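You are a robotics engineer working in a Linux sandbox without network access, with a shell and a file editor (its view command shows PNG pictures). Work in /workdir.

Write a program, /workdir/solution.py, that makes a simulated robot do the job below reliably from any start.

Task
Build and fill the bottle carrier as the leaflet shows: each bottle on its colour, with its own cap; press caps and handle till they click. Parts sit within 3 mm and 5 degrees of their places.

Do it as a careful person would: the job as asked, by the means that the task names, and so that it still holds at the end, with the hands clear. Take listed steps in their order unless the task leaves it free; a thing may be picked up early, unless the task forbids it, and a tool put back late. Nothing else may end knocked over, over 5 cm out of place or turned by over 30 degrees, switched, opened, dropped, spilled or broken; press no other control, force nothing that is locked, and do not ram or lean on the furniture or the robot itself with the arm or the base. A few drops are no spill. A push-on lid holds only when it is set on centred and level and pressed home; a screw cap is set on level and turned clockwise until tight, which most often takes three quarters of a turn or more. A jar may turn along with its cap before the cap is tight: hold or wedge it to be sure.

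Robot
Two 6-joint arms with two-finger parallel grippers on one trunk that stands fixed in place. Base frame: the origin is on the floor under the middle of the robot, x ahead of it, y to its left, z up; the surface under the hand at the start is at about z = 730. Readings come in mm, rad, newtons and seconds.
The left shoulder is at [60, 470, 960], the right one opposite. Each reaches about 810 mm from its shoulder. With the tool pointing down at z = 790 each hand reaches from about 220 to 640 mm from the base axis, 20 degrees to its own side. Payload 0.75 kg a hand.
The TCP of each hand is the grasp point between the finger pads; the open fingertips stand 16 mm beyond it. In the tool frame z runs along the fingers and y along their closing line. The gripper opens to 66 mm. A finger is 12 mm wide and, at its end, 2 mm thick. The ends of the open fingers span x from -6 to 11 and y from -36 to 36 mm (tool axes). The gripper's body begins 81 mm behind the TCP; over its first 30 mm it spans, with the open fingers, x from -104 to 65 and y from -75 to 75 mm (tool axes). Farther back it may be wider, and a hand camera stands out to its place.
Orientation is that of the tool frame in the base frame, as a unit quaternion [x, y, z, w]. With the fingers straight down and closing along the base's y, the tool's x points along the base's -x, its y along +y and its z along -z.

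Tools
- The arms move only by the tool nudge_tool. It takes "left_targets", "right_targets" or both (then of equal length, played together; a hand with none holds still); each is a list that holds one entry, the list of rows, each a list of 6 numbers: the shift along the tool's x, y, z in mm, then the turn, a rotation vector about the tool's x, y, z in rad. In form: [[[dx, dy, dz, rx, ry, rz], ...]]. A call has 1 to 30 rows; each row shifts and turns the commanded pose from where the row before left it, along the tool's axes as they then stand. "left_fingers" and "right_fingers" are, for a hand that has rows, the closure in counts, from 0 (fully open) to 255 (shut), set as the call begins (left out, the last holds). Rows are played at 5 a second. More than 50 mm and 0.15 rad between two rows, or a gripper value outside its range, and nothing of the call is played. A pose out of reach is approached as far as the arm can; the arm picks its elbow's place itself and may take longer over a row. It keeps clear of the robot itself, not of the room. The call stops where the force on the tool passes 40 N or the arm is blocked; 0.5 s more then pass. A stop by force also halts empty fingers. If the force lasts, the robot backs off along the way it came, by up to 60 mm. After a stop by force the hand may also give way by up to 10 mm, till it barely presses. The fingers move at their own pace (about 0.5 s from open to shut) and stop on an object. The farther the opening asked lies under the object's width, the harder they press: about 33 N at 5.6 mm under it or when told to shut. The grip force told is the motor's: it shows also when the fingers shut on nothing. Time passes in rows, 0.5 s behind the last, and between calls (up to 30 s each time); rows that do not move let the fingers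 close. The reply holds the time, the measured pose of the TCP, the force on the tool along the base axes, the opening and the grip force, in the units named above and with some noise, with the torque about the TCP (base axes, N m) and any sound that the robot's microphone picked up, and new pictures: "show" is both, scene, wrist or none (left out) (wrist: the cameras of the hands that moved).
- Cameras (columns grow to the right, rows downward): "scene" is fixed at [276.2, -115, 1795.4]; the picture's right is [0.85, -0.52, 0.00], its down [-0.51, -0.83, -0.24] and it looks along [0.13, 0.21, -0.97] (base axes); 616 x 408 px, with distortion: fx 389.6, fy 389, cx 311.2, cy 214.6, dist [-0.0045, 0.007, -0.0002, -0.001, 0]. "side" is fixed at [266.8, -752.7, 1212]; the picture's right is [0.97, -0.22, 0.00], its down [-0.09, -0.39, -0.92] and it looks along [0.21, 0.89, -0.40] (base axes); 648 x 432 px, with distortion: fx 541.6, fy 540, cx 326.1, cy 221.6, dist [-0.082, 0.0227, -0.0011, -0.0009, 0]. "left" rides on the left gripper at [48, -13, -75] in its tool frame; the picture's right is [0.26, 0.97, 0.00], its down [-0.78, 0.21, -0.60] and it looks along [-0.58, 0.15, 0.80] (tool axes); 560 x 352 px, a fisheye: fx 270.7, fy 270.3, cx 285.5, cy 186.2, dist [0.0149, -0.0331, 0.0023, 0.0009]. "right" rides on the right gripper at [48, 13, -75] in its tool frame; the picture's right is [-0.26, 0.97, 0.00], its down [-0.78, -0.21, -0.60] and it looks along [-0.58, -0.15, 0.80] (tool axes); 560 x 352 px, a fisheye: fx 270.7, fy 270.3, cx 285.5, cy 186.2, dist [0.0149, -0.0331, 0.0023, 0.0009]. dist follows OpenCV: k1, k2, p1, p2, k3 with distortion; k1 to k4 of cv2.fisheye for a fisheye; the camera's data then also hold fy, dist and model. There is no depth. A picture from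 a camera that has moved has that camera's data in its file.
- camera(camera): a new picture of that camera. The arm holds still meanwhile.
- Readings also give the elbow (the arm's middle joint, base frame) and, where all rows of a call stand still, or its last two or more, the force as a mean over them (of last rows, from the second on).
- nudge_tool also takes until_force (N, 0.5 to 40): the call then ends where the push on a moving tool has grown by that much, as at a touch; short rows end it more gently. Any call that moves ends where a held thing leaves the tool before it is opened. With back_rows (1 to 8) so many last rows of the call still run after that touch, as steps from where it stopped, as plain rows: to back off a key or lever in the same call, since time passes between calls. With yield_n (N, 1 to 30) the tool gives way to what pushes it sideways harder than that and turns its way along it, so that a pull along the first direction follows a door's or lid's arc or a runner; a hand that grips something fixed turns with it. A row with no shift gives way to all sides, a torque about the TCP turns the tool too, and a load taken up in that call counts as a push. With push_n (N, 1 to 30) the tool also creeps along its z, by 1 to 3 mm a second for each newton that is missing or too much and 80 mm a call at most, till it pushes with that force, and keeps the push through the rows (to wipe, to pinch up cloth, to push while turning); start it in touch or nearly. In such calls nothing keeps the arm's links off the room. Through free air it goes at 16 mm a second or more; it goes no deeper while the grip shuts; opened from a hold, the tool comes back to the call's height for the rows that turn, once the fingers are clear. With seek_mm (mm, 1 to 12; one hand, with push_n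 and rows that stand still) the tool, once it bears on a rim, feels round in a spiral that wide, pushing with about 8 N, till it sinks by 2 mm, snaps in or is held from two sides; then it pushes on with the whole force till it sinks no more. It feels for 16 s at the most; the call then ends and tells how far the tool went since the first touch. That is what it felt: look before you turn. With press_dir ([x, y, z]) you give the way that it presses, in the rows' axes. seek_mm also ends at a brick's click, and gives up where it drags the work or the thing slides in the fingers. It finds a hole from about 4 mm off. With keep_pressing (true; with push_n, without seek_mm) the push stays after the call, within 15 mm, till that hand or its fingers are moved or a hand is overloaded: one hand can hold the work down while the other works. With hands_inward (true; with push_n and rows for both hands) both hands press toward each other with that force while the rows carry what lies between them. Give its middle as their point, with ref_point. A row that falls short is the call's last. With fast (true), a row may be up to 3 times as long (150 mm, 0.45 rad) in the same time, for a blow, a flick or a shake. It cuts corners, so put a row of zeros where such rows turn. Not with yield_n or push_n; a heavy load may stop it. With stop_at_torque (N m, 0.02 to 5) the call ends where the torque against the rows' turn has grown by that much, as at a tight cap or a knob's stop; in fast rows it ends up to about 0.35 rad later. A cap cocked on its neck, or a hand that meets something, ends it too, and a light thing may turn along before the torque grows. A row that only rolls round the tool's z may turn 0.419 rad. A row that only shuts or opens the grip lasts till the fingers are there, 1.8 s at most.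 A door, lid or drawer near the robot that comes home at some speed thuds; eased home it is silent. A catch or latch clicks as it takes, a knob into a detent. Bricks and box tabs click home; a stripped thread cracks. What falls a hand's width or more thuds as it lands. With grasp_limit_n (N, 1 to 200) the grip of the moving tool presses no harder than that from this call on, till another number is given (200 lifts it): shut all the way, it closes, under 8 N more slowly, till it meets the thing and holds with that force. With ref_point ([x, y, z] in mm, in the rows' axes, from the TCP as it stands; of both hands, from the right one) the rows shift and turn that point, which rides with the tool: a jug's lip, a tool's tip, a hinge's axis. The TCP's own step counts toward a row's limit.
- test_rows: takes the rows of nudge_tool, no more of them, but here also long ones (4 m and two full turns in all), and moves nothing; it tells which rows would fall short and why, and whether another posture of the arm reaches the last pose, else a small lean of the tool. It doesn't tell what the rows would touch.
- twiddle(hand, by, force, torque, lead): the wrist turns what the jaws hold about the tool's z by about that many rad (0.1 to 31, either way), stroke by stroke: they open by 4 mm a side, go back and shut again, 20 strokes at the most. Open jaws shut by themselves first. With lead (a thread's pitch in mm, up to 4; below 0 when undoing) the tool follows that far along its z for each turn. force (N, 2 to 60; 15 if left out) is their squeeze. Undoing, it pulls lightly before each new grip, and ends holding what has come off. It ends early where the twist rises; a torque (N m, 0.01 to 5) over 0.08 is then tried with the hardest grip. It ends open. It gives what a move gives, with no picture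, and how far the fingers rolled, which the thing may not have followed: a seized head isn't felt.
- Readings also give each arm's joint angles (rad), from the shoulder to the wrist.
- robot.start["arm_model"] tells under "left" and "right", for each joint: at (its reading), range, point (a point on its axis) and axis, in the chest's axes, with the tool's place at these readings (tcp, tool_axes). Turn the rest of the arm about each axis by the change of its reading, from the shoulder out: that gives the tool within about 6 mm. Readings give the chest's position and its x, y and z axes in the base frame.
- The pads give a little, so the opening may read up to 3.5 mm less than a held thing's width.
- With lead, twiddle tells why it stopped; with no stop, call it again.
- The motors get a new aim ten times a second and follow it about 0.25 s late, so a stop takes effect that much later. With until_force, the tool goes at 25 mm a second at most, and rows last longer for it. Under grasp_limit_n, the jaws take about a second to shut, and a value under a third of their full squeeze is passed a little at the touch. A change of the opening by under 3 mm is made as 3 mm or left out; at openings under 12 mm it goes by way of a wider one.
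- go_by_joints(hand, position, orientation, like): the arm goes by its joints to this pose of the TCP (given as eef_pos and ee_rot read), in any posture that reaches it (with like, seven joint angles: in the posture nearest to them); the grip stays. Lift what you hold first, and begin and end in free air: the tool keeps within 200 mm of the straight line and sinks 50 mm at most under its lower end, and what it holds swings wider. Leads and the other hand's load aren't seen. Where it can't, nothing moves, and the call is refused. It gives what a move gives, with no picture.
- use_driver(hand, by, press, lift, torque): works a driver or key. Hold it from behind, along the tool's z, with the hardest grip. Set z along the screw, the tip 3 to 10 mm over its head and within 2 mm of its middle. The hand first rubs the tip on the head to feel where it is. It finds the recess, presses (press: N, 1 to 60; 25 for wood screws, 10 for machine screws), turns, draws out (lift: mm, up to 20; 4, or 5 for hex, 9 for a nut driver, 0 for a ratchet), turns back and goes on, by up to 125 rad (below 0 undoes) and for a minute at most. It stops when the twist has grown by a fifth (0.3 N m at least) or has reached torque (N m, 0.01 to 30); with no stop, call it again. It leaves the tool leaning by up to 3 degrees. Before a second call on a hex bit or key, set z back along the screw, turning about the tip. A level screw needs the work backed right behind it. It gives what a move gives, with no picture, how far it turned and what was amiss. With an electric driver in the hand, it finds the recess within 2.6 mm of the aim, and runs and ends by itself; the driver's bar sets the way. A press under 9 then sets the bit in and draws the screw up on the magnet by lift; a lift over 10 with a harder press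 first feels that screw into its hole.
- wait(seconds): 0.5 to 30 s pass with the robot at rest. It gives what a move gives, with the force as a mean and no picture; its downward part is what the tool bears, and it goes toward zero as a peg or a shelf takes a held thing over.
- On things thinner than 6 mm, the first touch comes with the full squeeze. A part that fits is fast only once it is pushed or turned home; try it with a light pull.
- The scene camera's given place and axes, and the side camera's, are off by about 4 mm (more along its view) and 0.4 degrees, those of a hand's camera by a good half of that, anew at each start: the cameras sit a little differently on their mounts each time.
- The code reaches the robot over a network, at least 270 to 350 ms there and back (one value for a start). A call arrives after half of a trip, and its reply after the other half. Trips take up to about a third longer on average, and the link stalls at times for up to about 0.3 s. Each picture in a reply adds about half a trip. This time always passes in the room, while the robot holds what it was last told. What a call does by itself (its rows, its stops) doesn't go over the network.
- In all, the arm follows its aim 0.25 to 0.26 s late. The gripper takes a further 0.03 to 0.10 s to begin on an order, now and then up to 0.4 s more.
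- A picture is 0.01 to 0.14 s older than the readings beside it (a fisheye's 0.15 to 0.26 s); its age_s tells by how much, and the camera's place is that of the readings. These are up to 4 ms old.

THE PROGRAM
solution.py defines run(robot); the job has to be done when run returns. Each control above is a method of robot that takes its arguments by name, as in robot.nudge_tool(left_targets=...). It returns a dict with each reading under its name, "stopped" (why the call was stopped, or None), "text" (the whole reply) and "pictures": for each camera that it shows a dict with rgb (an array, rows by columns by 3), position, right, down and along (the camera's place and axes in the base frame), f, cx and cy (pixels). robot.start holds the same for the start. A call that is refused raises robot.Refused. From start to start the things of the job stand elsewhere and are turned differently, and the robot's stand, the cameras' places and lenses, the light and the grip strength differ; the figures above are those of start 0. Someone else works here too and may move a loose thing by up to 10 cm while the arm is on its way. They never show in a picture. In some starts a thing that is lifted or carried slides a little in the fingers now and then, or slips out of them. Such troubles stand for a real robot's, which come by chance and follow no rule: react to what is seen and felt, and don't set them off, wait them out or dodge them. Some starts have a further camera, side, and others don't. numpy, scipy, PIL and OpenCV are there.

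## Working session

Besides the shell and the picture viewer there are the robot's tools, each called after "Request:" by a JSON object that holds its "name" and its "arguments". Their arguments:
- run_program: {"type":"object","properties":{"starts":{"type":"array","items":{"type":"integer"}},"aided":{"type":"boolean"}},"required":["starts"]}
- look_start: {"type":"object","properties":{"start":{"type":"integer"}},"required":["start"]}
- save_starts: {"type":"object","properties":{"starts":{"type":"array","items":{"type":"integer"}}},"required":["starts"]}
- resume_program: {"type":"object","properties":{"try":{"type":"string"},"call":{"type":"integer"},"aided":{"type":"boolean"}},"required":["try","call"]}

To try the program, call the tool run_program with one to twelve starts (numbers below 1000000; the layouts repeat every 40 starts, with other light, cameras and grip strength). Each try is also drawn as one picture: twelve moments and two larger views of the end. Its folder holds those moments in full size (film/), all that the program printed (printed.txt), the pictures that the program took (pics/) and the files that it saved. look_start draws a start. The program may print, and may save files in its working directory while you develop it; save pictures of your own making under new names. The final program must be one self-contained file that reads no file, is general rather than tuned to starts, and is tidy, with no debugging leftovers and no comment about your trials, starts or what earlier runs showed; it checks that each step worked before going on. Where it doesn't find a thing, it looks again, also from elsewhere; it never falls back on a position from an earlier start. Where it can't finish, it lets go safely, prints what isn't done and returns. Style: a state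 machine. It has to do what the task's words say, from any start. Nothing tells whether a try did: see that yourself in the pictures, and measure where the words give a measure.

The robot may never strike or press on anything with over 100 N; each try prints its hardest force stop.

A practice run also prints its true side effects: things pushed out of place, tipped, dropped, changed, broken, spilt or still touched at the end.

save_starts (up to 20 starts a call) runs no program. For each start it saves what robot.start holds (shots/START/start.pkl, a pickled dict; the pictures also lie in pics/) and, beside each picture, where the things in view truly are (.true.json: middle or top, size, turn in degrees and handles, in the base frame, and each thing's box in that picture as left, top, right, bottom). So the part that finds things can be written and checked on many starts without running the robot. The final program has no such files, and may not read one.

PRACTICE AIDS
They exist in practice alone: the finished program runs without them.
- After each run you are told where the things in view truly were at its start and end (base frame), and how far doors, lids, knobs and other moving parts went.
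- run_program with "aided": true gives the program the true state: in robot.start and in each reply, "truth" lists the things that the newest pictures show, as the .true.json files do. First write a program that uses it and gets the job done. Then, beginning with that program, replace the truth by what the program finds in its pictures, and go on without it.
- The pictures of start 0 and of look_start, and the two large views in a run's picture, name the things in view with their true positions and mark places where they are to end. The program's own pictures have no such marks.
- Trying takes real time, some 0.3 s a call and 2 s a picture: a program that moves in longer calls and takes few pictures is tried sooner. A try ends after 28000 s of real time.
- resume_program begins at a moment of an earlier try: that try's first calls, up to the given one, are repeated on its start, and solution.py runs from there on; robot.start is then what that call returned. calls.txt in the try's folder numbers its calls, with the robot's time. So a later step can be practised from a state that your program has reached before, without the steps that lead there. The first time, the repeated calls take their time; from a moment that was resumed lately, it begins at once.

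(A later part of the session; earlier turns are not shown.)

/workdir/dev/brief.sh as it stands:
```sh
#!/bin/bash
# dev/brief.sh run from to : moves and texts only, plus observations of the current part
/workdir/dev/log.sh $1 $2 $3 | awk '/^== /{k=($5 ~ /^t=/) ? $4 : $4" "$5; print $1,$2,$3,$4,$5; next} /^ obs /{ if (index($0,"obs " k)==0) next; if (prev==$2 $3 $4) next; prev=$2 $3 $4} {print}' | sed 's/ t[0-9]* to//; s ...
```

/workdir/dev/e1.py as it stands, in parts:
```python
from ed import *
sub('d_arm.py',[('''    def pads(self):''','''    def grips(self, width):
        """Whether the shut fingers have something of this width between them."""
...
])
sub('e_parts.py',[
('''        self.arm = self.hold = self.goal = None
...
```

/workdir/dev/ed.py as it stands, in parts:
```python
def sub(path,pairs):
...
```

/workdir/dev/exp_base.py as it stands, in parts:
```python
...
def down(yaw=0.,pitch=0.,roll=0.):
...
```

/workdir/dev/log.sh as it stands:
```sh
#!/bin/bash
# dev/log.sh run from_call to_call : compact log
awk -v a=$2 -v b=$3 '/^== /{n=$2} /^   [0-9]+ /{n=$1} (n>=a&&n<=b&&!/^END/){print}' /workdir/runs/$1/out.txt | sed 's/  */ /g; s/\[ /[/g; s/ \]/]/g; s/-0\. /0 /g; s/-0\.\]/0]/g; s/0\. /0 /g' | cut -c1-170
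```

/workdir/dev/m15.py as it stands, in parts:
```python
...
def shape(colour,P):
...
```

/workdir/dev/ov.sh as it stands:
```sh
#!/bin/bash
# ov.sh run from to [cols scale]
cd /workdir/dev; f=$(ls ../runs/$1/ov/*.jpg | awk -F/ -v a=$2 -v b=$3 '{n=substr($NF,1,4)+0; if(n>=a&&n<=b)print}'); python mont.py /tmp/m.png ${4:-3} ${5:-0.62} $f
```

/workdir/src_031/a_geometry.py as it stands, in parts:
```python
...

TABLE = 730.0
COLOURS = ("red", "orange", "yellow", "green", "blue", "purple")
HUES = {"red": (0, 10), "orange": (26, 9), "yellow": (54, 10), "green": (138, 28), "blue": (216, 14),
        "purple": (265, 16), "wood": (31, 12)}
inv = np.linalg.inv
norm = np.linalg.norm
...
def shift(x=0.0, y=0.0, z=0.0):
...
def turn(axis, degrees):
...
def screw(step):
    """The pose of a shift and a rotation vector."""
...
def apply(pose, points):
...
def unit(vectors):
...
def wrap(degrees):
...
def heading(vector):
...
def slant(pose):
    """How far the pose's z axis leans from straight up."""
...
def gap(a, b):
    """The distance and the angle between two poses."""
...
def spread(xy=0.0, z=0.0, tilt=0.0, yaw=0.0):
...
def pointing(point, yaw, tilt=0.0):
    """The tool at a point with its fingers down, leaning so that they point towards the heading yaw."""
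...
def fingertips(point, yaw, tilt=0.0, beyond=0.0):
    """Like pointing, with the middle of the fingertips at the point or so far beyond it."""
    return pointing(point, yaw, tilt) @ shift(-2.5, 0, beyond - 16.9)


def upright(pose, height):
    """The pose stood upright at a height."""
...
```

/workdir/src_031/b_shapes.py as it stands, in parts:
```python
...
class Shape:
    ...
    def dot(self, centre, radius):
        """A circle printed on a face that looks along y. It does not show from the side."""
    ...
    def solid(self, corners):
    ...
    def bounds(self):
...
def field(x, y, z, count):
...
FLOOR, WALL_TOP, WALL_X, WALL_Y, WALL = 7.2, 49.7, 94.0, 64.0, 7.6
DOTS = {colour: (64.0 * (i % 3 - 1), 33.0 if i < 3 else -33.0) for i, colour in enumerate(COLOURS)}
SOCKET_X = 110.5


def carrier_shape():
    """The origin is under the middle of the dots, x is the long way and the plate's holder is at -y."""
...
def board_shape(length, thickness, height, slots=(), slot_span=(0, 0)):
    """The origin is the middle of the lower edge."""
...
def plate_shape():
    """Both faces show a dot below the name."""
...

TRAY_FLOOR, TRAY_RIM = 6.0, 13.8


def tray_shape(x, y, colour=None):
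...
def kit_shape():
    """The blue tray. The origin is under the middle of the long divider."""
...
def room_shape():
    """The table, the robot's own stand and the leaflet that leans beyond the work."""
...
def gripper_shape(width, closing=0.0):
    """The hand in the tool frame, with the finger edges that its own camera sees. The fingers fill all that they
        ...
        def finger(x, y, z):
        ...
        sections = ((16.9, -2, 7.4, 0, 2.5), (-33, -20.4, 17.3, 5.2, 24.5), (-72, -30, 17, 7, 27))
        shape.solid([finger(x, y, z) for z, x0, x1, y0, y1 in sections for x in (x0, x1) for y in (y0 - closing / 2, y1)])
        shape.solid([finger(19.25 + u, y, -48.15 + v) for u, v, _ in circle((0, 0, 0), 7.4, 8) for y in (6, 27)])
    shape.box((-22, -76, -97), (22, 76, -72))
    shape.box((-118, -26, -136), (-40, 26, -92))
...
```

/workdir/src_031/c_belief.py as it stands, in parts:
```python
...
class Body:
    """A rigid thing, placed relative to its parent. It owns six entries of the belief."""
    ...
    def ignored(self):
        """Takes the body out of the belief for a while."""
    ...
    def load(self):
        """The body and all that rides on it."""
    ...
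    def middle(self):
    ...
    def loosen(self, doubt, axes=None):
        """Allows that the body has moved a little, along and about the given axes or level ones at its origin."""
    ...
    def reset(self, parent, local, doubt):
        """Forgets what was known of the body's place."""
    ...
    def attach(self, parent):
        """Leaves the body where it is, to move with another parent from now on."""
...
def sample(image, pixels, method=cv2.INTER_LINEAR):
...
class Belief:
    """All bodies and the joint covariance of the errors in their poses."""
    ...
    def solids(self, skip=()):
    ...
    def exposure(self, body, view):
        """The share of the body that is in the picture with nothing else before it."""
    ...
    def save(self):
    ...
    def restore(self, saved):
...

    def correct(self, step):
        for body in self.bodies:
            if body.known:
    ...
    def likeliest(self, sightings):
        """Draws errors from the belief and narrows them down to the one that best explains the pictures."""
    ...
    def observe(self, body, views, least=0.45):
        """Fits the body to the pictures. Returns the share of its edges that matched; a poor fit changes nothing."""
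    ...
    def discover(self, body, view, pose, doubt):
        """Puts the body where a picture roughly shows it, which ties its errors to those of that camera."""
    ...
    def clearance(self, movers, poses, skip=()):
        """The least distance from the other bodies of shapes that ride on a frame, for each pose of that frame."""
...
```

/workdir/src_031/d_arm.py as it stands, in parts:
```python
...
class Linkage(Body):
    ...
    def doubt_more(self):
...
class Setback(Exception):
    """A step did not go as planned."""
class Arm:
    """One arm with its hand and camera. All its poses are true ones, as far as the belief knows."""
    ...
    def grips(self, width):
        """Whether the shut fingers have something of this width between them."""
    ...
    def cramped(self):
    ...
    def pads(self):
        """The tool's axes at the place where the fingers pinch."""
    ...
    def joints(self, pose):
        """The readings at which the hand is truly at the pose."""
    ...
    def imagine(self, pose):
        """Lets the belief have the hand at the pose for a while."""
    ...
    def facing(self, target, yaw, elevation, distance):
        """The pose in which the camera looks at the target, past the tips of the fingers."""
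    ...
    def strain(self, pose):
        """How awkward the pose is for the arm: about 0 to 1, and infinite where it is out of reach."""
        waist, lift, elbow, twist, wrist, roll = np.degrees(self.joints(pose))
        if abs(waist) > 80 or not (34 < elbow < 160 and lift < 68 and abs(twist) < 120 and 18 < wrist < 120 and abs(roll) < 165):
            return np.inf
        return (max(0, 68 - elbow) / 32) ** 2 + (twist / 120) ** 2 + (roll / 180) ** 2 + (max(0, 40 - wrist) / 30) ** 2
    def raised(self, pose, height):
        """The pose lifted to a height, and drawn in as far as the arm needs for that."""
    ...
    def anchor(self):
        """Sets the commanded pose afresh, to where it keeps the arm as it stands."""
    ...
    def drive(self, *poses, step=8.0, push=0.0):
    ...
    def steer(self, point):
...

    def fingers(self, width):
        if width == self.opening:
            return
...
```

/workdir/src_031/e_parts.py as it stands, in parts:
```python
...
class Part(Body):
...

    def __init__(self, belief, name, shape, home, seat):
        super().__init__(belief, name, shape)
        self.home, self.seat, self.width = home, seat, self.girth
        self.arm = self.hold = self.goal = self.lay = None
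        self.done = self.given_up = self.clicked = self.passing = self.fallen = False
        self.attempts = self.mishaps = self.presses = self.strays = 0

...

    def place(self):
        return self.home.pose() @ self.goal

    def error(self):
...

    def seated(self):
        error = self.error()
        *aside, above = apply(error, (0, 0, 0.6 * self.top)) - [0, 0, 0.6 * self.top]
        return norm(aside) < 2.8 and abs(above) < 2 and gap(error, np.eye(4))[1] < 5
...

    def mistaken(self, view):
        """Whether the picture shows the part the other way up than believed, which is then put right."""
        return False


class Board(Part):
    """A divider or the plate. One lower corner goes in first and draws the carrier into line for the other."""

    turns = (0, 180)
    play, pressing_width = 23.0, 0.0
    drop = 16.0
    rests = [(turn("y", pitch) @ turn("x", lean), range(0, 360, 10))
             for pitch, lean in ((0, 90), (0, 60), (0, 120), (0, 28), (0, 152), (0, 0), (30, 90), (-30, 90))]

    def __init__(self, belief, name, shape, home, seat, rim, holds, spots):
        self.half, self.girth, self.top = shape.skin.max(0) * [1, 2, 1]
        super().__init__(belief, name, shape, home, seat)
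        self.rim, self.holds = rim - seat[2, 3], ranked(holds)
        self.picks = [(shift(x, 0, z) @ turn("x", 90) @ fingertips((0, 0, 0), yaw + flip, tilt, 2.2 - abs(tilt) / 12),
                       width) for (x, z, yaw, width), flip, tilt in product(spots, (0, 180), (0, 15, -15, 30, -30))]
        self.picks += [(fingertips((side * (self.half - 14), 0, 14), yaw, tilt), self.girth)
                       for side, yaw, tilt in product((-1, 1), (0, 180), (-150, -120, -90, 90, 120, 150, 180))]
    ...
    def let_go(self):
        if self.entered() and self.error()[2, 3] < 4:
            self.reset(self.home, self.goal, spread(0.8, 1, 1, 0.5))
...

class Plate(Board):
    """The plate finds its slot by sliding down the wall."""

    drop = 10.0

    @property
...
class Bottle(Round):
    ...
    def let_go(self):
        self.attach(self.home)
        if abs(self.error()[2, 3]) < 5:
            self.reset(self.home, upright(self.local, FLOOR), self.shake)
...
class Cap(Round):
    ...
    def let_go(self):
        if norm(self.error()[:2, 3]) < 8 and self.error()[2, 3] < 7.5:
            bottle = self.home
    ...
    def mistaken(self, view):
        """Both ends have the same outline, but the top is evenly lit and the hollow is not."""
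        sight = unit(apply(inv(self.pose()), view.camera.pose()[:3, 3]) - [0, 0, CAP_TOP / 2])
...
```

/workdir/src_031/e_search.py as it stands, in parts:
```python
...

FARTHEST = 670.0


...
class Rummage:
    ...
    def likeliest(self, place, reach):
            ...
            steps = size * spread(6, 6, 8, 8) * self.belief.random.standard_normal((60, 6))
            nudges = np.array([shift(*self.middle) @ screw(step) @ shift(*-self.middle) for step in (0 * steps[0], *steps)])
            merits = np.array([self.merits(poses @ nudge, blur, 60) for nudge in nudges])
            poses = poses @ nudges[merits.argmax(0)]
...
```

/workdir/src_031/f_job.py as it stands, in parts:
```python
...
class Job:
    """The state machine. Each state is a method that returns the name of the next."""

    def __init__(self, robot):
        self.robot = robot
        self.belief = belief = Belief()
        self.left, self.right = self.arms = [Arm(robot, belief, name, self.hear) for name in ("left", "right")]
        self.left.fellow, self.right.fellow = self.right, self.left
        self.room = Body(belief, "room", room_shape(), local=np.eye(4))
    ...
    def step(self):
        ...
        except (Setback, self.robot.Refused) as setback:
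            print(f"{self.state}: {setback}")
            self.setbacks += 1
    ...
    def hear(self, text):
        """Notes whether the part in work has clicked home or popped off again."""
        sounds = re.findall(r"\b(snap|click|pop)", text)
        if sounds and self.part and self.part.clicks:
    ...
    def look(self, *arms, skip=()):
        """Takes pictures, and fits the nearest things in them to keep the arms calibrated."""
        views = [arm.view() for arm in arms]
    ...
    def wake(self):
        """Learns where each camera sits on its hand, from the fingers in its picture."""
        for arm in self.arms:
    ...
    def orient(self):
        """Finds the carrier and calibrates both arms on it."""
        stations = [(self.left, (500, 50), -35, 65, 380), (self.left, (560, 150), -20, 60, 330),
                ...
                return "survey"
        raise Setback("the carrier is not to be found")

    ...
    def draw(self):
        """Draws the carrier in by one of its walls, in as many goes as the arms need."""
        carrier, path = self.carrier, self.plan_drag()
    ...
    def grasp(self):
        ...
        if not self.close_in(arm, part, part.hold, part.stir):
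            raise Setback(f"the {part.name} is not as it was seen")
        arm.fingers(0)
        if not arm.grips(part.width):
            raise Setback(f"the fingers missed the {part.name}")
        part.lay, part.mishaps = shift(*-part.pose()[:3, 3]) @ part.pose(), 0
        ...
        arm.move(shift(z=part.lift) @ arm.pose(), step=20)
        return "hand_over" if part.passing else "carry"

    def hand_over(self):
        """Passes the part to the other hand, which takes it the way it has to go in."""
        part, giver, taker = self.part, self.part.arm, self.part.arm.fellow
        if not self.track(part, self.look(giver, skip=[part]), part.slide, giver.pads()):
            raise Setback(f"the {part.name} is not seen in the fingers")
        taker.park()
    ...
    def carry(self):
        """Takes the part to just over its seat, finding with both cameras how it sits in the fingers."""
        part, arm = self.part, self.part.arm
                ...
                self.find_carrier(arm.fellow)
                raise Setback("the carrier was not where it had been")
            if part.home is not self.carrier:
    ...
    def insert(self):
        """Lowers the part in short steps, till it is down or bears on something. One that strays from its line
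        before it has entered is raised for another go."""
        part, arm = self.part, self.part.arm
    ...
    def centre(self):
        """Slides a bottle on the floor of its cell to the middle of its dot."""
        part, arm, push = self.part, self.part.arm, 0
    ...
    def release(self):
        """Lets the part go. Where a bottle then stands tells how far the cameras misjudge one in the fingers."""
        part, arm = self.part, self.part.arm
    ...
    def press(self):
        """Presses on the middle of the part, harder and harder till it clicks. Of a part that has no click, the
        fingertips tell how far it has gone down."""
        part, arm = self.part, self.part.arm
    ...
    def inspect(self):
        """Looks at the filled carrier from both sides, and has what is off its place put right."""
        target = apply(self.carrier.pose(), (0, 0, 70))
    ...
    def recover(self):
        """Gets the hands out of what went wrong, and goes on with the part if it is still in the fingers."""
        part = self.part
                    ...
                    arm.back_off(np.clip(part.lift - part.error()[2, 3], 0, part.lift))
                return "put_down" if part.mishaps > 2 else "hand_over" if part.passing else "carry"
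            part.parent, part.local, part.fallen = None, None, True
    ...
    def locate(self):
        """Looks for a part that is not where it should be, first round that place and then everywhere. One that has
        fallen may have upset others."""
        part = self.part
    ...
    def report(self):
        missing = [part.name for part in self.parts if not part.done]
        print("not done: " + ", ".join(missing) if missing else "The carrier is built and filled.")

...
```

```bash
cd /workdir; cat > dev/belerr.py <<'EOF'
"""the program's own end estimate of each bottle's error"""
import sys,re,numpy as np
np.set_printoptions(suppress=True,precision=1,linewidth=200)
C='red orange yellow green blue purple'.split(); D=np.array([(64.*(i%3-1),33. if i<3 else -33.) for i in range(6)])
def ends(run):
    E={}
    for l in open(f'/workdir/runs/{run}/out.txt'):
        m=re.match(r'END (.*?) \[(.*?)\]',l)
        if m: E[m[1]]=np.array(m[2].split(),float)
    return E
def errs(run):
    E=ends(run); c=E['carrier']; a=np.radians(c[3]); R=np.array([[np.cos(a),-np.sin(a)],[np.sin(a),np.cos(a)]])
    return (np.array([E[k+' bottle'][:2] for k in C])-c[:2])@R-D, c
if __name__=='__main__':
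  for run in sys.argv[1:]:
    e,c=errs(run); print(run[-7:],c[[0,1,3]],np.linalg.norm(e,axis=1),' '.join(f'({x:.1f},{y:.1f})' for x,y in e))
EOF
python dev/belerr.py $(cd runs; ls -d 031_*); dev/brief.sh 031_start49 59 90 150
```

```text
start40 [312.7  31.6 -88. ] [0.4 1.  0.4 1.9 0.5 0.9] (0.4,0.1) (0.1,1.0) (-0.1,0.4) (1.5,1.1) (-0.2,0.5) (-0.9,-0.0)
start41 [316.7  33.1  89.2] [1.4 0.8 1.4 0.1 0.5 0.4] (1.3,0.3) (0.4,-0.7) (-1.3,-0.5) (-0.0,0.1) (-0.3,-0.3) (0.2,0.4)
start42 [283.1  37.   88.3] [1.  0.8 0.8 0.9 1.4 1.4] (0.7,-0.7) (-0.4,-0.7) (-0.7,0.5) (-0.9,-0.0) (-1.4,0.2) (-0.4,1.4)
start43 [313.6  29.2 -87.1] [1.4 0.5 1.1 1.1 1.5 1.3] (1.1,-0.9) (0.5,-0.2) (1.0,-0.4) (1.1,0.0) (1.5,-0.3) (0.3,-1.3)
start44 [310.5  25.  -88.9] [0.9 1.2 0.1 2.3 0.6 1.4] (-0.1,-0.9) (-1.2,-0.4) (-0.1,0.1) (-2.0,-1.1) (-0.6,-0.1) (-1.3,0.4)
start45 [310.2  23.3 -87.9] [1.5 1.1 1.6 0.8 1.  1.6] (-1.0,-1.1) (0.5,-1.0) (1.5,0.6) (-0.3,-0.8) (1.0,-0.4) (-0.2,-1.6)
start46 [314.1  24.8 -88.1] [1.9 1.9 0.7 1.9 1.9 1.5] (1.2,-1.4) (1.8,0.7) (-0.1,-0.7) (0.8,-1.7) (1.7,0.7) (0.8,-1.3)
start47 [320.5  17.5 -93. ] [1.4 1.1 0.6 1.3 0.3 1.1] (-1.4,0.0) (0.6,0.9) (0.4,0.4) (1.0,0.8) (0.0,-0.3) (-0.9,0.6)
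start48 [301.6 -13.8 -85.7] [1.  0.5 1.4 1.  0.8 0.4] (-0.5,-0.9) (0.4,0.4) (0.6,1.3) (1.0,-0.2) (0.8,-0.1) (0.4,0.1)
start49 [311.7  14.3 -87.3] [0.3 1.1 1.1 1.3 0.5 1.3] (-0.0,-0.3) (0.9,-0.5) (0.7,-0.9) (1.3,-0.5) (-0.2,-0.4) (0.4,-1.3)
start50 [316.5  28.4 -87. ] [0.3 1.2 0.1 1.3 1.1 1. ] (0.2,0.1) (1.0,-0.7) (0.0,0.1) (1.3,0.0) (1.1,-0.1) (0.8,0.6)
start51 [312.8  29.8 -87.3] [1.4 0.3 0.5 0.7 1.  0.6] (0.5,1.3) (0.1,0.3) (0.2,0.4) (0.2,0.7) (0.9,-0.5) (0.1,0.5)
== 59 choose t=155 real=153
== 59 grasp long divider
 61 r fingers 146 w 28.0 F 0.1
 63 r [570 -384 853] err [0.1 -2.4 0.6] 0.5d F [1 0 2] 
 obs long divider 0064r q=0.83 [0.2 0.6 -0.1 0.2 -0.4 0]
 65 r [573 -362 806] err [-0.7 -0.8 -0.3] 0.3d F [-5 1 1] 
 obs long divider 0066r q=0.85 [-1.5 0.3 0 -0.3 0.2 -0.1]
 67 r [575 -351 786] err [-0.5 -1.5 -0.1] 0.5d F [-5 -1 2] 
 68 r [575 -351 786] err [1.2 0.3 0.2] 0.5d F [-5 0 2] 
 69 r fingers 254 w 3.6 F 32.9
 70 r [577 -350 826] err [-0.6 0.2 -1.3] 0.3d F [6 0 -3] 
== 70 carry long divider
 72 r [318 -59 861] err [0.6 0.1 -0.9] 0.2d F [1 0 1] [-2.1 0.7 79]
 73 l [221 32 966] err [0.2 0.9 0.1] 0.4d F [-1 5 0] 
 obs long divider 0075l+0076r q=0.91 [0.3 1.8 0.6 0.3 0.1 -0.3]
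 77 r [317 -59 840] err [0.1 0.1 -1.5] 0.4d F [-2 -2 1] [-2.1 -0.2 57.7]
 obs long divider 0078l+0079r q=0.93 [-0.1 0 -0.1 0 0 0]
== 79 insert long divider
 80 r [317 -59 835] err [3.1 1.9 2.5] 0.4d F [-1 0 1] [-4 3.6 57.2]
 81 r [317 -59 835] err [1 0.8 -1.8] 0.5d F [-1 -1 1] [-2.7 0.6 52.4]
 82 r [317 -59 823] err [-0.3 -0.3 -2.5] 1.0d F [-1 -1 2] [-1.5 -1 39.5]
 83 r [317 -63 823] err [-1.3 0.8 -2.9] 1.0d F [3 5 -4] [1.3 -2.2 39.1]
 84 r [317 -61 821] err [-1.1 -1.3 -1.7] 0.6d F [-1 -2 -1] [3.1 -1.7 35.2]
 85 r [317 -59 818] err [-0.4 -1.1 -0.8] 0.7d F [-1 -2 -2] [2.8 -1.2 29.2]
 86 r [317 -58 811] err [-1.2 -0.6 -1.9] 1.0d F [-1 -3 2] [1.9 -2 20.9]
 87 r [317 -58 799] err [-1.3 -0.9 -2.4] 0.7d F [-2 -3 2] [1.7 -2 8.6]
 88 r [317 -58 788] err [-0.6 1.3 3.1] 0.5d F [-4 -9 13] [-0.9 -1.1 3.9]
 89 r [317 -58 788] err [-0.5 1.8 3.1] 0.8d F [-5 -7 16] 4 [-1.5 -1.1 4.2]
 90 r [317 -58 788] err [-0.5 1.9 3.1] 0.8d F [-4 -7 18] 8 [-1.6 -1.1 4.2]
```

```bash
cd /workdir; dev/brief.sh 031_start49 90 135 150; dev/ov.sh 031_start49 75 100 3 0.6
```

```text
 90 r [317 -58 788] err [-0.5 1.9 3.1] 0.8d F [-4 -7 18] 8 [-1.6 -1.1 4.2]
 91 r [317 -58 791] err [-0.7 1.9 0.1] 0.6d F [-3 -3 7] [-1.6 -1.2 4.1]
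== 91 release long divider
 92 r fingers 189 w 16.8 F 0.0
 93 r [316 -56 851] err [-1.7 -0.1 -1.2] 0.1d F [3 3 -4] 
 obs long divider 0094l+0095r q=0.44 [-1.9 1.4 2.4 -0.7 1 -1.4]
== 95 check long divider
CHECK long divider False False [-10.6 -0.9 21.9 0 14 0.7] 
== 95 choose long divider
== 95 grasp long divider
 97 l [300 330 1000] err [0.2 -0.7 0.9] 0.2d F [3 -1 0] 
 98 r [312 -2 885] err [-0.6 -0.8 -1.6] 0.3d F [-3 -4 0] 
 obs long divider 0099r q=0.90 [0.2 -0.3 0.1 0 0 0.2]
 100 r [312 4 833] err [-0.5 0.8 0.2] 0.3d F [0 -1 2] 
 obs long divider 0101r q=0.89 [0.2 -0.2 0.1 0 0.1 0]
 102 r [312 7 811] err [-1.4 0.6 0.3] 0.3d F [1 0 2] 
 103 r [312 7 811] err [1 -0.8 -0.8] 0.6d F [1 1 2] 
 104 r [312 7 811] err [-1.4 0.2 -1.1] 0.3d F [-1 -2 1] 
 105 r fingers 254 w 3.6 F 32.9
 106 r [311 6 849] err [0.1 -0.6 -2.2] 0.4d F [1 0 -3] [-9.3 -1 59.6]
== 106 carry long divider
 107 r [312 7 870] err [-0.3 -0.1 -0.5] 0.1d F [-3 -5 0] [-2.1 -0.3 79.5]
 109 l [432 101 907] err [1.8 1 -1.1] 0.4d F [-7 3 0] 
 obs long divider 0111l+0112r q=0.72 [-0.9 -0.3 0.4 0.1 0.8 0.1]
 113 r [312 7 849] err [-1.6 0.5 0.6] 0.3d F [0 1 1] [-2.8 -1.8 60.1]
 obs long divider 0114l+0115r q=0.88 [-0.7 -0.2 0.4 -0.1 0.4 0.1]
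== 115 insert long divider
 116 r [312 7 843] err [-2.2 -1.3 -2.3] 0.7d F [-2 -2 2] [-0.7 -2.6 52.2]
 117 r [312 7 843] err [1.2 -1 -3.6] 0.5d F [1 1 0] [-0.9 1.5 50.8]
 118 r [312 7 843] err [-1.5 0.3 -3.5] 0.5d F [-2 -2 1] [-2.6 -1.6 51]
 119 r [312 7 843] err [1.2 1 -3.4] 0.5d F [2 2 1] [-3.2 1.5 51.1]
 120 r [312 7 843] err [-1 -2.9 -4.7] 0.8d F [-3 -4 1] [1.1 -1.3 49.7]
 121 r [312 7 843] err [-1.7 0 -4.4] 0.5d F [-1 -4 0] [-2.3 -1.8 50.1]
 122 r [312 7 843] err [2.5 -0.1 -4.5] 0.7d F [0 0 1] [-1.9 2.9 50]
 123 r [312 7 831] err [0.3 3.8 -0.2] 0.9d F [0 1 1] [-6.4 0.6 42.5]
 124 r [312 3 831] err [-0.6 5.7 0.4] 1.2d F [3 6 -2] [-4.6 -0.4 43.2]
 125 r [312 6 827] err [0.4 0 0.1] 0.5d F [-4 -5 1] [1.8 0.6 37.6]
 126 r [312 8 820] err [0.3 -0.5 -0.2] 0.6d F [-3 -6 0] [2.1 0.7 30.3]
 127 r [312 8 813] err [1.4 0.7 0.4] 0.6d F [-2 -3 1] [0.5 1.7 23.9]
 128 r [312 9 801] err [0 -2.1 -1.1] 0.9d F [-2 -3 1] [3.2 0.1 10.3]
 129 r [312 9 790] err [0.5 -1.3 0.6] 0.7d F [0 -1 3] [2.3 0.6 1]
== 129 release long divider
 130 r fingers 189 w 16.8 F 0.0
 131 r [312 8 849] err [0.6 0.3 0.8] 0.2d F [0 1 -2] 
 obs long divider 0132l+0133r q=0.87 [-0.2 0.7 -0.3 0.5 0.1 0.2]
== 133 check long divider
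CHECK long divider True False [-0.2 0.6 -0.3 0.5 0.1 0.2] 
== 133 choose long divider
== 133 grasp short divider
 135 r fingers 146 w 28.0 F 0.2
```

View /tmp/m.png

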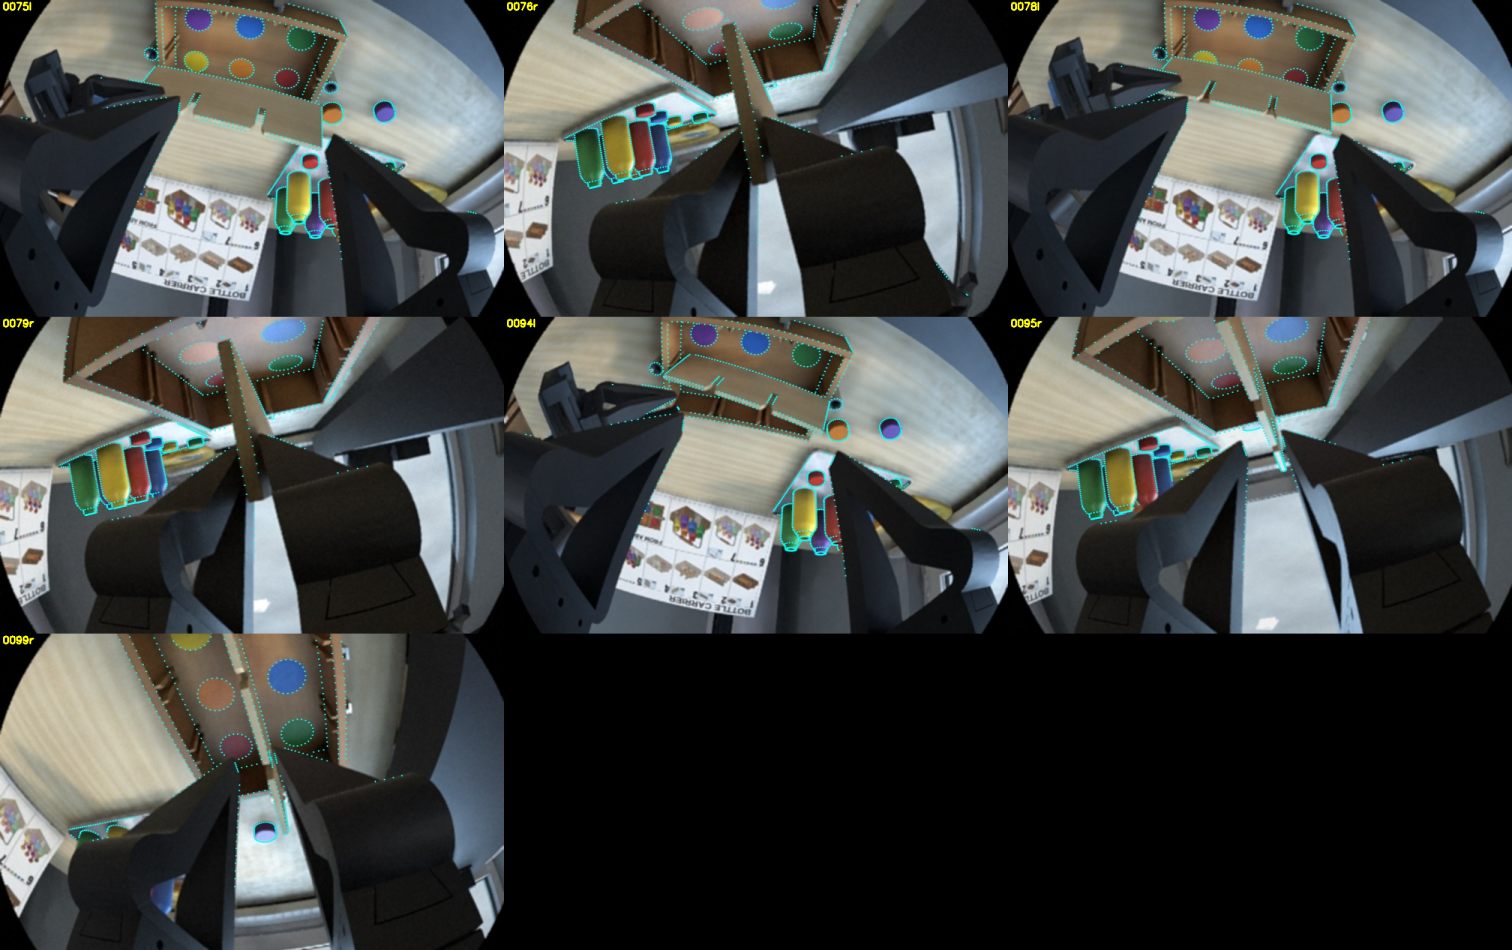

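```bash
cd /workdir/dev; cat > t031.txt <<'EOF'
40 309 30 -88 345 95 348 31 349 -33 280 92 281 29 283 -35
41 318 35 89 279 -28 281 36 283 98 346 -30 347 34 348 99
42 288 40 89 250 -23 251 40 251 104 316 -25 317 38 317 104
43 316 29 -87 349 94 353 31 356 -34 284 91 287 26 289 -37
44 305 29 -88 339 94 342 31 344 -34 273 94 276 29 278 -35
45 308 22 -88 342 89 344 23 348 -42 276 86 278 20 279 -43
46 310 22 -88 344 87 348 22 349 -40 277 85 281 20 282 -44
47 320 17 -93 361 81 358 15 355 -49 296 82 291 19 289 -45
48 297 -16 -86 329 51 335 -14 341 -78 264 45 268 -19 273 -83
49 305 15 -87 339 81 342 16 345 -48 273 76 276 14 278 -51
50 318 30 -87 351 96 354 31 359 -32 285 91 289 27 293 -36
51 310 28 -87 346 94 348 30 351 -34 279 91 281 26 285 -38
EOF
python - <<'EOF'
from belerr import *
np.set_printoptions(precision=2)
A=[];B=[]
for l in open('t031.txt'):
    v=[float(x) for x in l.split()]; s,bx,by,yaw=v[:4]; P=np.reshape(v[4:],(6,2)); a=np.radians(yaw)
    R=np.array([[np.cos(a),-np.sin(a)],[np.sin(a),np.cos(a)]]); t=(P-[bx,by])@R-[0,4.5]-D
    e,c=errs(f'031_start{int(s)}'); d=t-e
    J=np.c_[np.tile(np.eye(2),(6,1)),(D[:,::-1]*[-1,1]).ravel()]; x=np.linalg.lstsq(J,d.ravel())[0]; r=d.ravel()-J@x
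    A.append(x*[1,1,57.3]); B.append(r); print(int(s),A[-1],r.std().round(2))
A=np.array(A);B=np.array(B); print('common',A.mean(0),A.std(0),'rounding alone 0.31 0.31 0.3'); print('individual',np.sqrt((B**2).sum()/(12*9)),'rounding alone 0.29'); print(B.mean(0).reshape(6,2))
EOF
```

```text
40 [ 0.22  0.31 -0.16] 0.36
41 [-0.27 -0.39 -0.07] 0.41
42 [ 0.11 -0.29  0.15] 0.42
43 [-0.23 -0.35 -0.05] 0.22
44 [ 0.17 -0.47 -0.34] 0.22
45 [-0.3  -0.64 -0.12] 0.38
46 [-0.59 -0.4   0.03] 0.43
47 [-0.39  0.1   0.12] 0.34
48 [0.2  0.03 0.12] 0.36
49 [ 0.03 -0.03 -0.19] 0.21
50 [-0.03 -0.69  0.4 ] 0.22
51 [-0.26  0.03 -0.22] 0.32
common [-0.11 -0.23 -0.03] [0.25 0.3  0.19] rounding alone 0.31 0.31 0.3
individual 0.3877097763527507 rounding alone 0.29
[[-0.33  0.19]
 [-0.02  0.16]
 [ 0.1   0.16]
 [-0.23 -0.02]
 [-0.03 -0.24]
 [ 0.52 -0.26]]
```

```bash
cd /workdir; git --version; rm src/f_job.py; mv src/e_parts.py src/e_parts.tmp; mv src/e_search.py src/f_search.py; mv src/e_parts.tmp src/e_parts.py
cat > src/g_scene.py <<'EOF'


# ---------------------------------------------------------------------------------------------------- the scene

STIR = spread(2.0, 0.0, 0.0, 1.0)  # how far a thing on the table may have shifted unnoticed


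class Scene:
    """The arms and the things of the job, and the ways to find and follow them in pictures."""

    def __init__(self, robot, hear):
        self.belief = belief = Belief()
        self.left, self.right = self.arms = [Arm(robot, belief, name, hear) for name in ("left", "right")]
        self.left.fellow, self.right.fellow = self.right, self.left
        self.room = Body(belief, "room", room_shape(), local=np.eye(4))
        self.carrier = carrier = Body(belief, "carrier", carrier_shape())
        self.kit = Body(belief, "blue tray", kit_shape())
        self.tray = Body(belief, "white tray", tray_shape((-128, 128), (-116.5, 116.5)))
        self.boards = [LongDivider(belief, carrier), *(ShortDivider(belief, carrier, x) for x in GROOVES),
                       Plate(belief, carrier)]
        self.bottles = [Bottle(belief, colour, carrier) for colour in COLOURS]
        self.caps = [Cap(belief, colour, bottle) for colour, bottle in zip(COLOURS, self.bottles)]
        self.handle = Handle(belief, carrier)
        self.parts = [*self.boards, *self.bottles, *self.caps, self.handle]

    def look(self, *arms, skip=()):
        """Takes pictures, and fits the nearest things in them to keep the arms calibrated."""
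        views = [arm.view() for arm in arms]
        for view in views:
            eye = view.camera.pose()[:3, 3]
            near = [body for body in (self.carrier, *self.parts) if body.known and body not in skip
                    and body.parent not in self.bottles and self.belief.exposure(body, view) > 0.3]
            near.sort(key=lambda body: norm(apply(body.pose(), body.shape.skin) - eye, axis=1).min())
            for body in near[:4]:
                self.belief.observe(body, [view], 0.7)
        return views

    def look_over(self, part, target, swing, distance):
        """Pictures of a place where the part may be, from both sides as far as the arms reach."""
        near, far = sorted(self.arms, key=lambda arm: norm(target - arm.shoulder))
        arms = [near] if near.peer(target, swing, 60, distance) else []
        if any(far.watch(target, heading(target - far.shoulder), 50, distance + extra) for extra in (40, 160)):
            arms.append(far)
        return self.look(*arms, skip=[part])

    def track(self, body, views, doubt, axes=None, scales=(1, 3, 8), enough=0.8):
        """Fits the body near its believed pose, allowing it more and more of a move. Returns how well it fits: 0 if
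        it is not there, None if it is out of view. A faint fit counts only if more leeway does not shift it."""
        before, merits, places, fits = self.belief.save(), [], [], []
        for number, scale in enumerate(scales):
            body.loosen(scale * doubt, axes)
            if (quality := self.belief.observe(body, views, 0)) is not None:
                merits.append(quality - 0.06 * number)
                places.append(body.middle())
                fits.append(self.belief.save())
            self.belief.restore(before)
            if quality is None or merits[-1] > enough:
                break
        if not fits:
            return None
        steady = len(fits) > 1 and norm(places[0] - places[-1]) < 1
        if max(merits) < (0.4 if steady else 0.55):
            return 0
        self.belief.restore(fits[np.argmax(merits)])
        return max(merits)

    def missing(self, body, view):
        """Fits the body to the picture, and tells whether it is unknown or plainly not where it was."""
        if not body.known:
            return True
        shown = self.belief.exposure(body, view)
        return shown > 0.3 and not self.track(body, [view], STIR / 8, scales=(1, 12)) and shown > 0.55

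    def floor_at(self, point):
        """The height of the tray's floor or the table under a point."""
        for tray in (self.kit, self.tray):
            if tray.known and tray.shape.distance(apply(inv(tray.pose()), [(*point[:2], TABLE + 2)]))[0] < 0:
                return TABLE + TRAY_FLOOR
        return TABLE

    def overlap(self, part):
        """How deep the part would reach into other things than the trays."""
        skip = *part.load(), self.kit, self.tray, self.room
        return -self.belief.clearance([(part.shape, np.eye(4))], [part.pose()], skip)[0]

    def search(self, body, view, poses, least=0.75):
        """Looks all over a picture for a body that stands upright."""
        def fit(pose):
            round_part = isinstance(body, Round)
            if round_part and self.tray.known:
                pose = upright(pose, self.floor_at(pose[:3, 3]))
            self.belief.discover(body, view, pose, spread(60, 0.3, 0.05, 0 if round_part else 20))
            quality = self.belief.observe(body, [view], least) or 0
            shown = self.belief.exposure(body, view) > (0.55 if body is not self.carrier else 0.4)
            return quality if quality > least and shown and not (round_part and self.overlap(body) > 4) else 0

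        with body.ignored():
            poses = Clues(view, body).by_colour(poses)
        return self.belief.best_of(poses, fit)

    def search_carrier(self, view):
        return self.search(self.carrier, view, grid((220, 720), (-220, 300), 10, [TABLE], range(0, 360, 10)))

    def search_kit(self, view):
        """Looks for the blue tray. Its clips then tell where to look for the boards and the handle."""
        if self.search(self.kit, view, grid((380, 720), (-460, -40), 10, [TABLE], range(-130, -45, 5)), 0.8):
            for part, clip in zip((*self.boards, self.handle), KIT_CLIPS):
                part.reset(self.kit, shift(*clip, TRAY_FLOOR), spread(1, 0.3, 0.4 if part is self.handle else 1, 0.7))
            self.handle.loosen(np.radians([0, 0, 0, 2.7, 0, 0]), self.handle.pose())

    def search_tray(self, view):
        """Looks for the white tray round the bottles."""
        x, y, _ = np.transpose([bottle.pose()[:3, 3] for bottle in self.bottles])
        self.tray.reset(None, shift(np.sort(x)[-2] - 93, np.median(y), TABLE), spread(9, 0, 0, 3))
        if self.belief.exposure(self.tray, view) < 0.4 or (self.belief.observe(self.tray, [view], 0.75) or 0) < 0.75:
            self.tray.local = None

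    def take_stock(self, view):
        """Refines what is known with this picture and looks in it for what is not, or is not where it was."""
        if self.missing(self.carrier, view):
            self.search_carrier(view)
        if not self.kit.known:
            self.search_kit(view)
        for body in (*self.boards, self.handle, self.tray):
            self.missing(body, view)
        for bottle in sorted(self.bottles, key=lambda bottle: not bottle.known):
            if not bottle.done and self.missing(bottle, view):
                self.search(bottle, view, grid((220, 740), (60, 640), 6, [TABLE + TRAY_FLOOR]), 0.7)
        if not self.tray.known and all(bottle.known for bottle in self.bottles):
            self.search_tray(view)
        for cap in self.caps:
            if self.tray.known and not cap.done and self.missing(cap, view):
                self.search(cap, view, grid((200, 720), (0, 640), 4, [TABLE + 3]))

    def rummage(self, part, views, place, reach):
        """Looks for a part that may lie in any way within reach of a place."""
        def fit(pose):
            self.belief.discover(part, views[0], pose, spread(8, 8, 5, 5))
            self.belief.observe(part, views)
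            part.loosen(part.shake, shift(*part.middle()))
            quality = self.belief.observe(part, views) or 0
            return (quality - 0.65) * search.evidence() ** 0.5 if quality > 0.7 else 0

        with part.ignored():
            search = Rummage(views, part)
            poses = search.likeliest(place, reach)
        found = self.belief.best_of(poses, fit)
        part.fallen |= found
        return found

    def examine(self, part):
        """Whether a part that was found from afar also shows from near by: first afresh, then from other sides."""
        target, found = part.middle(), False
        for swing in (0, 55, -55):
            if not (views := self.look_over(part, target, swing, 160 + part.shape.bounds()[1])):
                continue
            if not found:
                found = self.rummage(part, views, target, 40)
            elif (self.track(part, views, part.shake) or 0) > 0.7:
                return True
        part.local = None
        return False

    def find_carrier(self, first):
        """Finds the carrier again after it has moved, with this arm's camera or else with the other's."""
        for arm in (first, first.fellow):
            if arm.peer(self.carrier.pose()[:3, 3], 0, 62, 260):
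                view = arm.view()
                if self.track(self.carrier, [view], STIR) or self.search_carrier(view):
                    return
        raise Setback("the carrier is not to be found")

    def circle_carrier(self, arm, distance):
        """Lets the arm see the carrier in several postures, which settles the offsets of its joints."""
        target = self.carrier.pose()[:3, 3] + [0, 0, 20]
        for swing, elevation in ((0, 50), (55, 65), (-55, 65)):
            if arm.peer(target, swing, elevation, distance):
                view = arm.view()
                arm.linkage.doubt_more()
                self.belief.observe(arm.hand, [view])
                self.track(self.carrier, [view], STIR / 4, scales=(1, 10, 30))

    def close_in(self, arm, body, hold, doubt):
        """Brings the open fingers round the body, looking on the way. False if it is not as it was believed to be."""
        aloft = body.parent is arm.fellow.hand
        for distance in (75, 22):
            grasp = body.pose() @ hold
            stop = shift(*(distance * unit([0, 0, not aloft] - grasp[:3, 2]))) @ grasp
            if distance == 75:
                arm.travel(arm.raised(stop, 0))
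            else:
                arm.move(stop)
            views = self.look(arm, skip=[body])
            if not self.track(body, views, doubt) or gap(body.pose() @ hold, grasp)[0] > 15:
                return False
            if distance == 75 and body in self.caps and body.fallen and body.mistaken(*views):
                return False
        if aloft:
            arm.meet(body.pose() @ hold)
        else:
            arm.settle(body.pose() @ hold, 1.2)
        return True

    def review(self, part):
        """Looks with both cameras how the part and what bears it stand now."""
        views = self.look(*self.arms, skip=[part, part.home, self.carrier])
        self.track(self.carrier, views, STIR / 2)
        if part.home is not self.carrier:
            self.track(part.home, views, spread(0.5), scales=(1, 3))
        if not part.clicked and not self.track(part, views, part.shake / 10, scales=(1, 10, 30, 80), enough=0.6):
            raise Setback(f"the {part.name} is not where it was left")
EOF
cat > src/h_plan.py <<'EOF'


# ---------------------------------------------------------------------------------------------------- planning

WORK_PLACE = np.array([305.0, 24.0])  # the patch of the table that both arms reach with ease


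class Planner(Scene):
    """Chooses ways, holds and posts for the cameras that keep clear of all that is in the scene."""

    def table_map(self, corner, step):
        """For each cell of a map of the table, the distance to the nearest thing other than the carrier."""
        cells = corner + np.stack(np.meshgrid(np.arange(0, 800, step), np.arange(0, 900, step)), -1)
        points = np.c_[cells.reshape(-1, 2), np.full(cells.size // 2, TABLE + 10)]
        skip = self.carrier, *self.left.limbs, *self.right.limbs
        free = (self.belief.distance(points, skip) >= 3).reshape(cells.shape[:2]).astype(np.uint8)
        return step * (cv2.distanceTransform(free, cv2.DIST_L2, 5) - cv2.distanceTransform(1 - free, cv2.DIST_L2, 5))

    def plan_slide(self):
        """Poses along which the carrier slides, clear of the other things, to where both arms reach it."""
        corner, step = np.array([100.0, -400.0]), 4.0
        room = self.table_map(corner, step)
        outline = np.array([complex(x, y) for x, y, _ in field((-102, 102), (-72, 72), 0, (9, 7))]
                           + [120, -120, -28 - 81j, 28 - 81j])
        pose = self.carrier.pose()
        start = np.array([*pose[:2, 3], heading(pose[:3, 0])])
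        blend = np.array([np.interp(np.linspace(0, 3, 37), range(4), knot) for knot in np.eye(4)]).T
        best = np.inf, None
        for goal_yaw in start[2] + wrap(np.array([-90, 90]) - start[2]):
            mean = np.linspace(start, [*WORK_PLACE, goal_yaw], 4)
            width = np.array([(0, 0, 0), (50, 50, 30), (50, 50, 30), (12, 25, 2)], float)
            for _ in range(14):
                draws = mean + width * self.belief.random.standard_normal((400, 4, 3))
                paths = blend @ draws
                feet = paths[..., :1] + 1j * paths[..., 1:2] + np.exp(1j * np.radians(paths[..., 2:])) * outline
                gaps = sample(room, (np.stack([feet.real, feet.imag], -1).reshape(400, -1, 2) - corner) / step)
                crowding = np.maximum(0, 24 - gaps.reshape(feet.shape).min(2)) ** 2
                cost = (norm(np.diff(draws, axis=1) * [1, 1, 1.5], axis=2).sum(1) + 4 * crowding.mean(1)
                        + crowding.max(1) + 2 * crowding[:, -1] + 10 * np.maximum(0, 216 - feet[:, -1, -1].real) ** 2
                        + (((draws[:, -1] - [*WORK_PLACE, goal_yaw]) / [1.5, 2.5, 0.3]) ** 2).sum(1))
                elite = draws[np.argsort(cost)[:25]]
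                mean, width = elite.mean(0), 0.7 * elite.std(0) + 0.4 * width
                if cost.min() < best[0]:
                    best = cost.min(), paths[cost.argmin()]
        return [shift(x, y, TABLE) @ turn("z", yaw) for x, y, yaw in best[1]]

    def plan_pull(self, path):
        """The arm and the hold on a wall that take the carrier farthest along a path, and that part of the path."""
        spots = [(x, y * (WALL_Y + WALL / 2), 0) for x in (-64, 64) for y in (-1, 1)]
        spots += [(x * (WALL_X + WALL / 2), y, 90) for x in (-1, 1) for y in (-36, 36)]
        options = []
        for arm, (x, y, yaw), flip, tilt in product(self.arms, spots, (0, 180), (0, 15, 28, 40, 50)):
            hold = fingertips((x, y, WALL_TOP - 20), yaw + flip, tilt)
            if np.isfinite(arm.strain(path[0] @ hold) + arm.strain(shift(z=50) @ path[0] @ hold)):
                strains, rolls = [], [arm.joints(path[0] @ hold)[5]]
                for pose in path:
                    rolls.append(arm.joints(pose @ hold)[5])
                    if not np.isfinite(strain := arm.strain(pose @ hold)) or abs(rolls[-1] - rolls[-2]) > 1:
                        break
                    strains.append(strain)
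                options.append((len(strains) - tilt / 25 - max(strains), len(strains), arm, hold))
        best = 0, None, None, []
        for merit, count, arm, hold in sorted(options, key=lambda option: -option[0]):
            if merit > best[0]:
                rooms = arm.room([pose @ hold for pose in path[:count]], 40, (self.carrier, *arm.fellow.limbs))
                free = min(np.flatnonzero(rooms < 12), default=count)
                if merit - count + free > best[0]:
                    best = merit - count + free, arm, hold, path[:free]
        if len(best[3]) < 3:
            raise Setback("no wall of the carrier is within reach")
        return best[1:]

    def rate(self, arm, part, base, hold, lift, width, opening):
        """For the part at a pose and a hand that closes on it in a hold: the merit, the room and the best of the
        turns that look alike."""
        poses = [base @ turn("z", angle) @ hold for angle in part.turns]
        strains = np.array([max(arm.strain(pose), arm.strain(shift(z=lift) @ pose)) for pose in poses])
        rooms = np.full(len(poses), -np.inf)
        within = np.flatnonzero(np.isfinite(strains))
        if len(within):
            skip = *part.load(), *arm.fellow.limbs
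            rooms[within] = arm.room([poses[i] for i in within], opening, skip, opening - width)
        merits = np.minimum(rooms, 0.2 * np.minimum(rooms, 8) + 2.4) - 5 * (rooms < 0) - 1.5 * strains
        choice = np.argmax(merits)
        return merits[choice], rooms[choice], turn("z", part.turns[choice])

    def rate_seat(self, arm, part, hold):
        return self.rate(arm, part, part.home.pose() @ part.seat, hold, part.entry, part.girth, part.girth + 12)

    def plan_grasp(self, part):
        """Chooses the arm, the hold and the turn at the seat that leave the hand room and strain the arm least.
        Returns that room."""
        found = -np.inf, -np.inf
        part.width, part.passing = part.girth, False
        for arm, (cost, hold) in product(self.arms, part.holds):
            here, room, spin = self.rate(arm, part, part.pose(), hold, part.lift, part.girth, part.opening())
            if here - cost > found[0]:
                there, space, respin = self.rate_seat(arm, part, hold)
                if min(here, there) - cost > found[0]:
                    found = min(here, there) - cost, min(room, space)
                    part.arm, part.hold, part.goal = arm, spin @ hold, part.seat @ respin @ inv(spin)
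        return found[1]

    def plan_pick(self, part):
        """Chooses the arm and the hold for a part that lies so that it has to change hands. Returns the room."""
        found = -np.inf, -np.inf
        for arm, (hold, width) in product(self.arms, part.picks):
            opening = min(Arm.OPEN, width + part.play)
            merit, room, spin = self.rate(arm, part, part.pose(), hold, part.lift, width, opening)
            merit += slant(part.pose() @ spin @ hold) / 40
            if room >= 0 and merit > found[0]:
                found = merit, room
                part.arm, part.hold, part.width, part.passing = arm, spin @ hold, width, True
        return found[1]

    def plan_takeover(self, part):
        """The holds, each with its goal, in which the other hand has most room to take the part and to put it in."""
        giver, taker = part.arm, part.arm.fellow
        hand = [(gripper_shape(part.girth + part.play, part.play), np.eye(4))]
        others = [body for body in self.belief.solids() if body is not giver.hand]
        options = []
        for cost, hold in part.holds:
            there, space, respin = self.rate_seat(taker, part, hold)
            for spin in (turn("z", angle) for angle in part.turns if space > 0):
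                way = [part.pose() @ spin @ hold @ shift(z=-back) for back in (0, 25, 50, 75)]
                if (room := self.belief.clearance(hand, way, others).min()) > 2:
                    options.append((min(room, 10) / 2 + there - cost, spin @ hold, part.seat @ respin @ inv(spin)))
        return sorted(options, key=lambda option: -option[0])[:16]

    def offer(self, part):
        """Holds the part out where the other arm reaches it with ease. Returns that arm's hold and goal."""
        giver, taker = part.arm, part.arm.fellow
        takeovers, options = self.plan_takeover(part), []
        draws = self.belief.random.uniform((360, -90, 930, -20, 0, -180), (520, 90, 1200, 140, 105, 180), (1200, 6))
        for *point, yaw, tilt, roll in draws:
            pose = pointing(point, -giver.side * yaw, tilt) @ turn("z", roll)
            if (strain := giver.strain(pose)) < 1.5:
                for merit, hold, goal in takeovers:
                    grasp = pose @ part.local @ hold
                    if (other := taker.strain(grasp)) < 1.5:
                        other = max(other, taker.strain(grasp @ shift(z=-75)))
                        options.append((merit - 2 * (strain + other), pose, hold, goal))
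        for merit, pose, hold, goal in sorted(options, key=lambda option: -option[0])[:30]:
            with giver.imagine(pose):
                way = [part.pose() @ hold @ shift(z=-back) for back in (0, 75)]
                free = np.isfinite(merit) and taker.room(way, Arm.OPEN, (*part.load(), giver.hand)).min() > 30
            if free and giver.go(pose):
                return hold, goal
        raise Setback(f"the {part.name} cannot change hands")

    def take_post(self, part):
        """Sends the other arm to watch the part's seat from the side, clear of the arm that works there."""
        worker, watcher = part.arm, part.arm.fellow
        stops = [part.tool_at(pose) for pose in (*part.looks(), np.eye(4))]
        target = apply(part.place() @ part.looks()[-1], part.shape.skin.mean(0))
        posts = [watcher.facing(target, *way) for way in product(range(-180, 180, 20), (22, 36, 50), (190, 250, 310))]
        posts = [watcher.pose()] + [post for post in posts if watcher.strain(post) < 1.5]
        rooms = watcher.room(posts, Arm.OPEN)
        for stop in (shift(z=70) @ stops[0], *stops):
            with worker.imagine(stop):
                rooms = np.minimum(rooms, watcher.room(posts, Arm.OPEN))
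        merits = np.full(len(posts), -np.inf)
        with worker.imagine(stops[-2]):
            for i in np.flatnonzero(rooms > 30):
                with watcher.imagine(posts[i]):
                    sights = [target - arm.camera.pose()[:3, 3] for arm in self.arms]
                    merits[i] = (2 * self.belief.exposure(part, watcher.eye) + norm(np.cross(*unit(np.array(sights))))
                                 + self.belief.exposure(part.home, watcher.eye) + 0.4 * (i == 0)
                                 - norm(target - watcher.camera.pose()[:3, 3]) / 250 - watcher.strain(posts[i]) / 4)
        if any(i == 0 or watcher.go(posts[i]) for i in np.argsort(-merits)[:6] if np.isfinite(merits[i])):
            watcher.fingers(Arm.OPEN)
        elif not watcher.park() and rooms[0] < 10:
            raise Setback(f"the {watcher.name} arm cannot get out of the way")

    def plan_press(self, part):
        """The pose of the hand with its fingertips on the middle of the part's top."""
        def cost(pose):
            return arm.strain(pose) + (180 - slant(pose)) / 10 + gap(pose, arm.pose())[1] / 200

        arm, top = part.arm, apply(part.pose(), (0, 0, part.top))
        yaws = range(-180, 180, 15) if isinstance(part, Round) else heading(part.pose()[:3, 1]) + np.array([0, 180])
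        return min((fingertips(top, yaw, tilt) for tilt in (0, 6, 12, 18) for yaw in yaws), key=cost)

    def plan_rest(self, part):
        """The pose of the hand that sets the part on a free spot of the table, lying as it did before."""
        arm, height = part.arm, TABLE - apply(part.lay, part.shape.skin)[:, 2].min()
        spots = grid((260, 600), (-440, 450), 40, [height], range(0, 360, 30)) @ part.lay @ inv(part.local)
        spots = [spot for spot in spots if arm.strain(spot) < 1]
        if not spots:
            raise Setback(f"there is no place to put the {part.name} down")
        rooms = arm.room(shift(z=40) @ spots, None, arm.fellow.limbs)
        return spots[np.argmax(np.minimum(rooms, 40) - [arm.strain(spot) for spot in spots])]
EOF
cat > src/i_job.py <<'EOF'


# ---------------------------------------------------------------------------------------------------- the job

class Job(Planner):
    """The state machine. Each state is a method that returns the name of the next.

    To begin:       wake, orient, survey, draw (as often as needed), calibrate, choose
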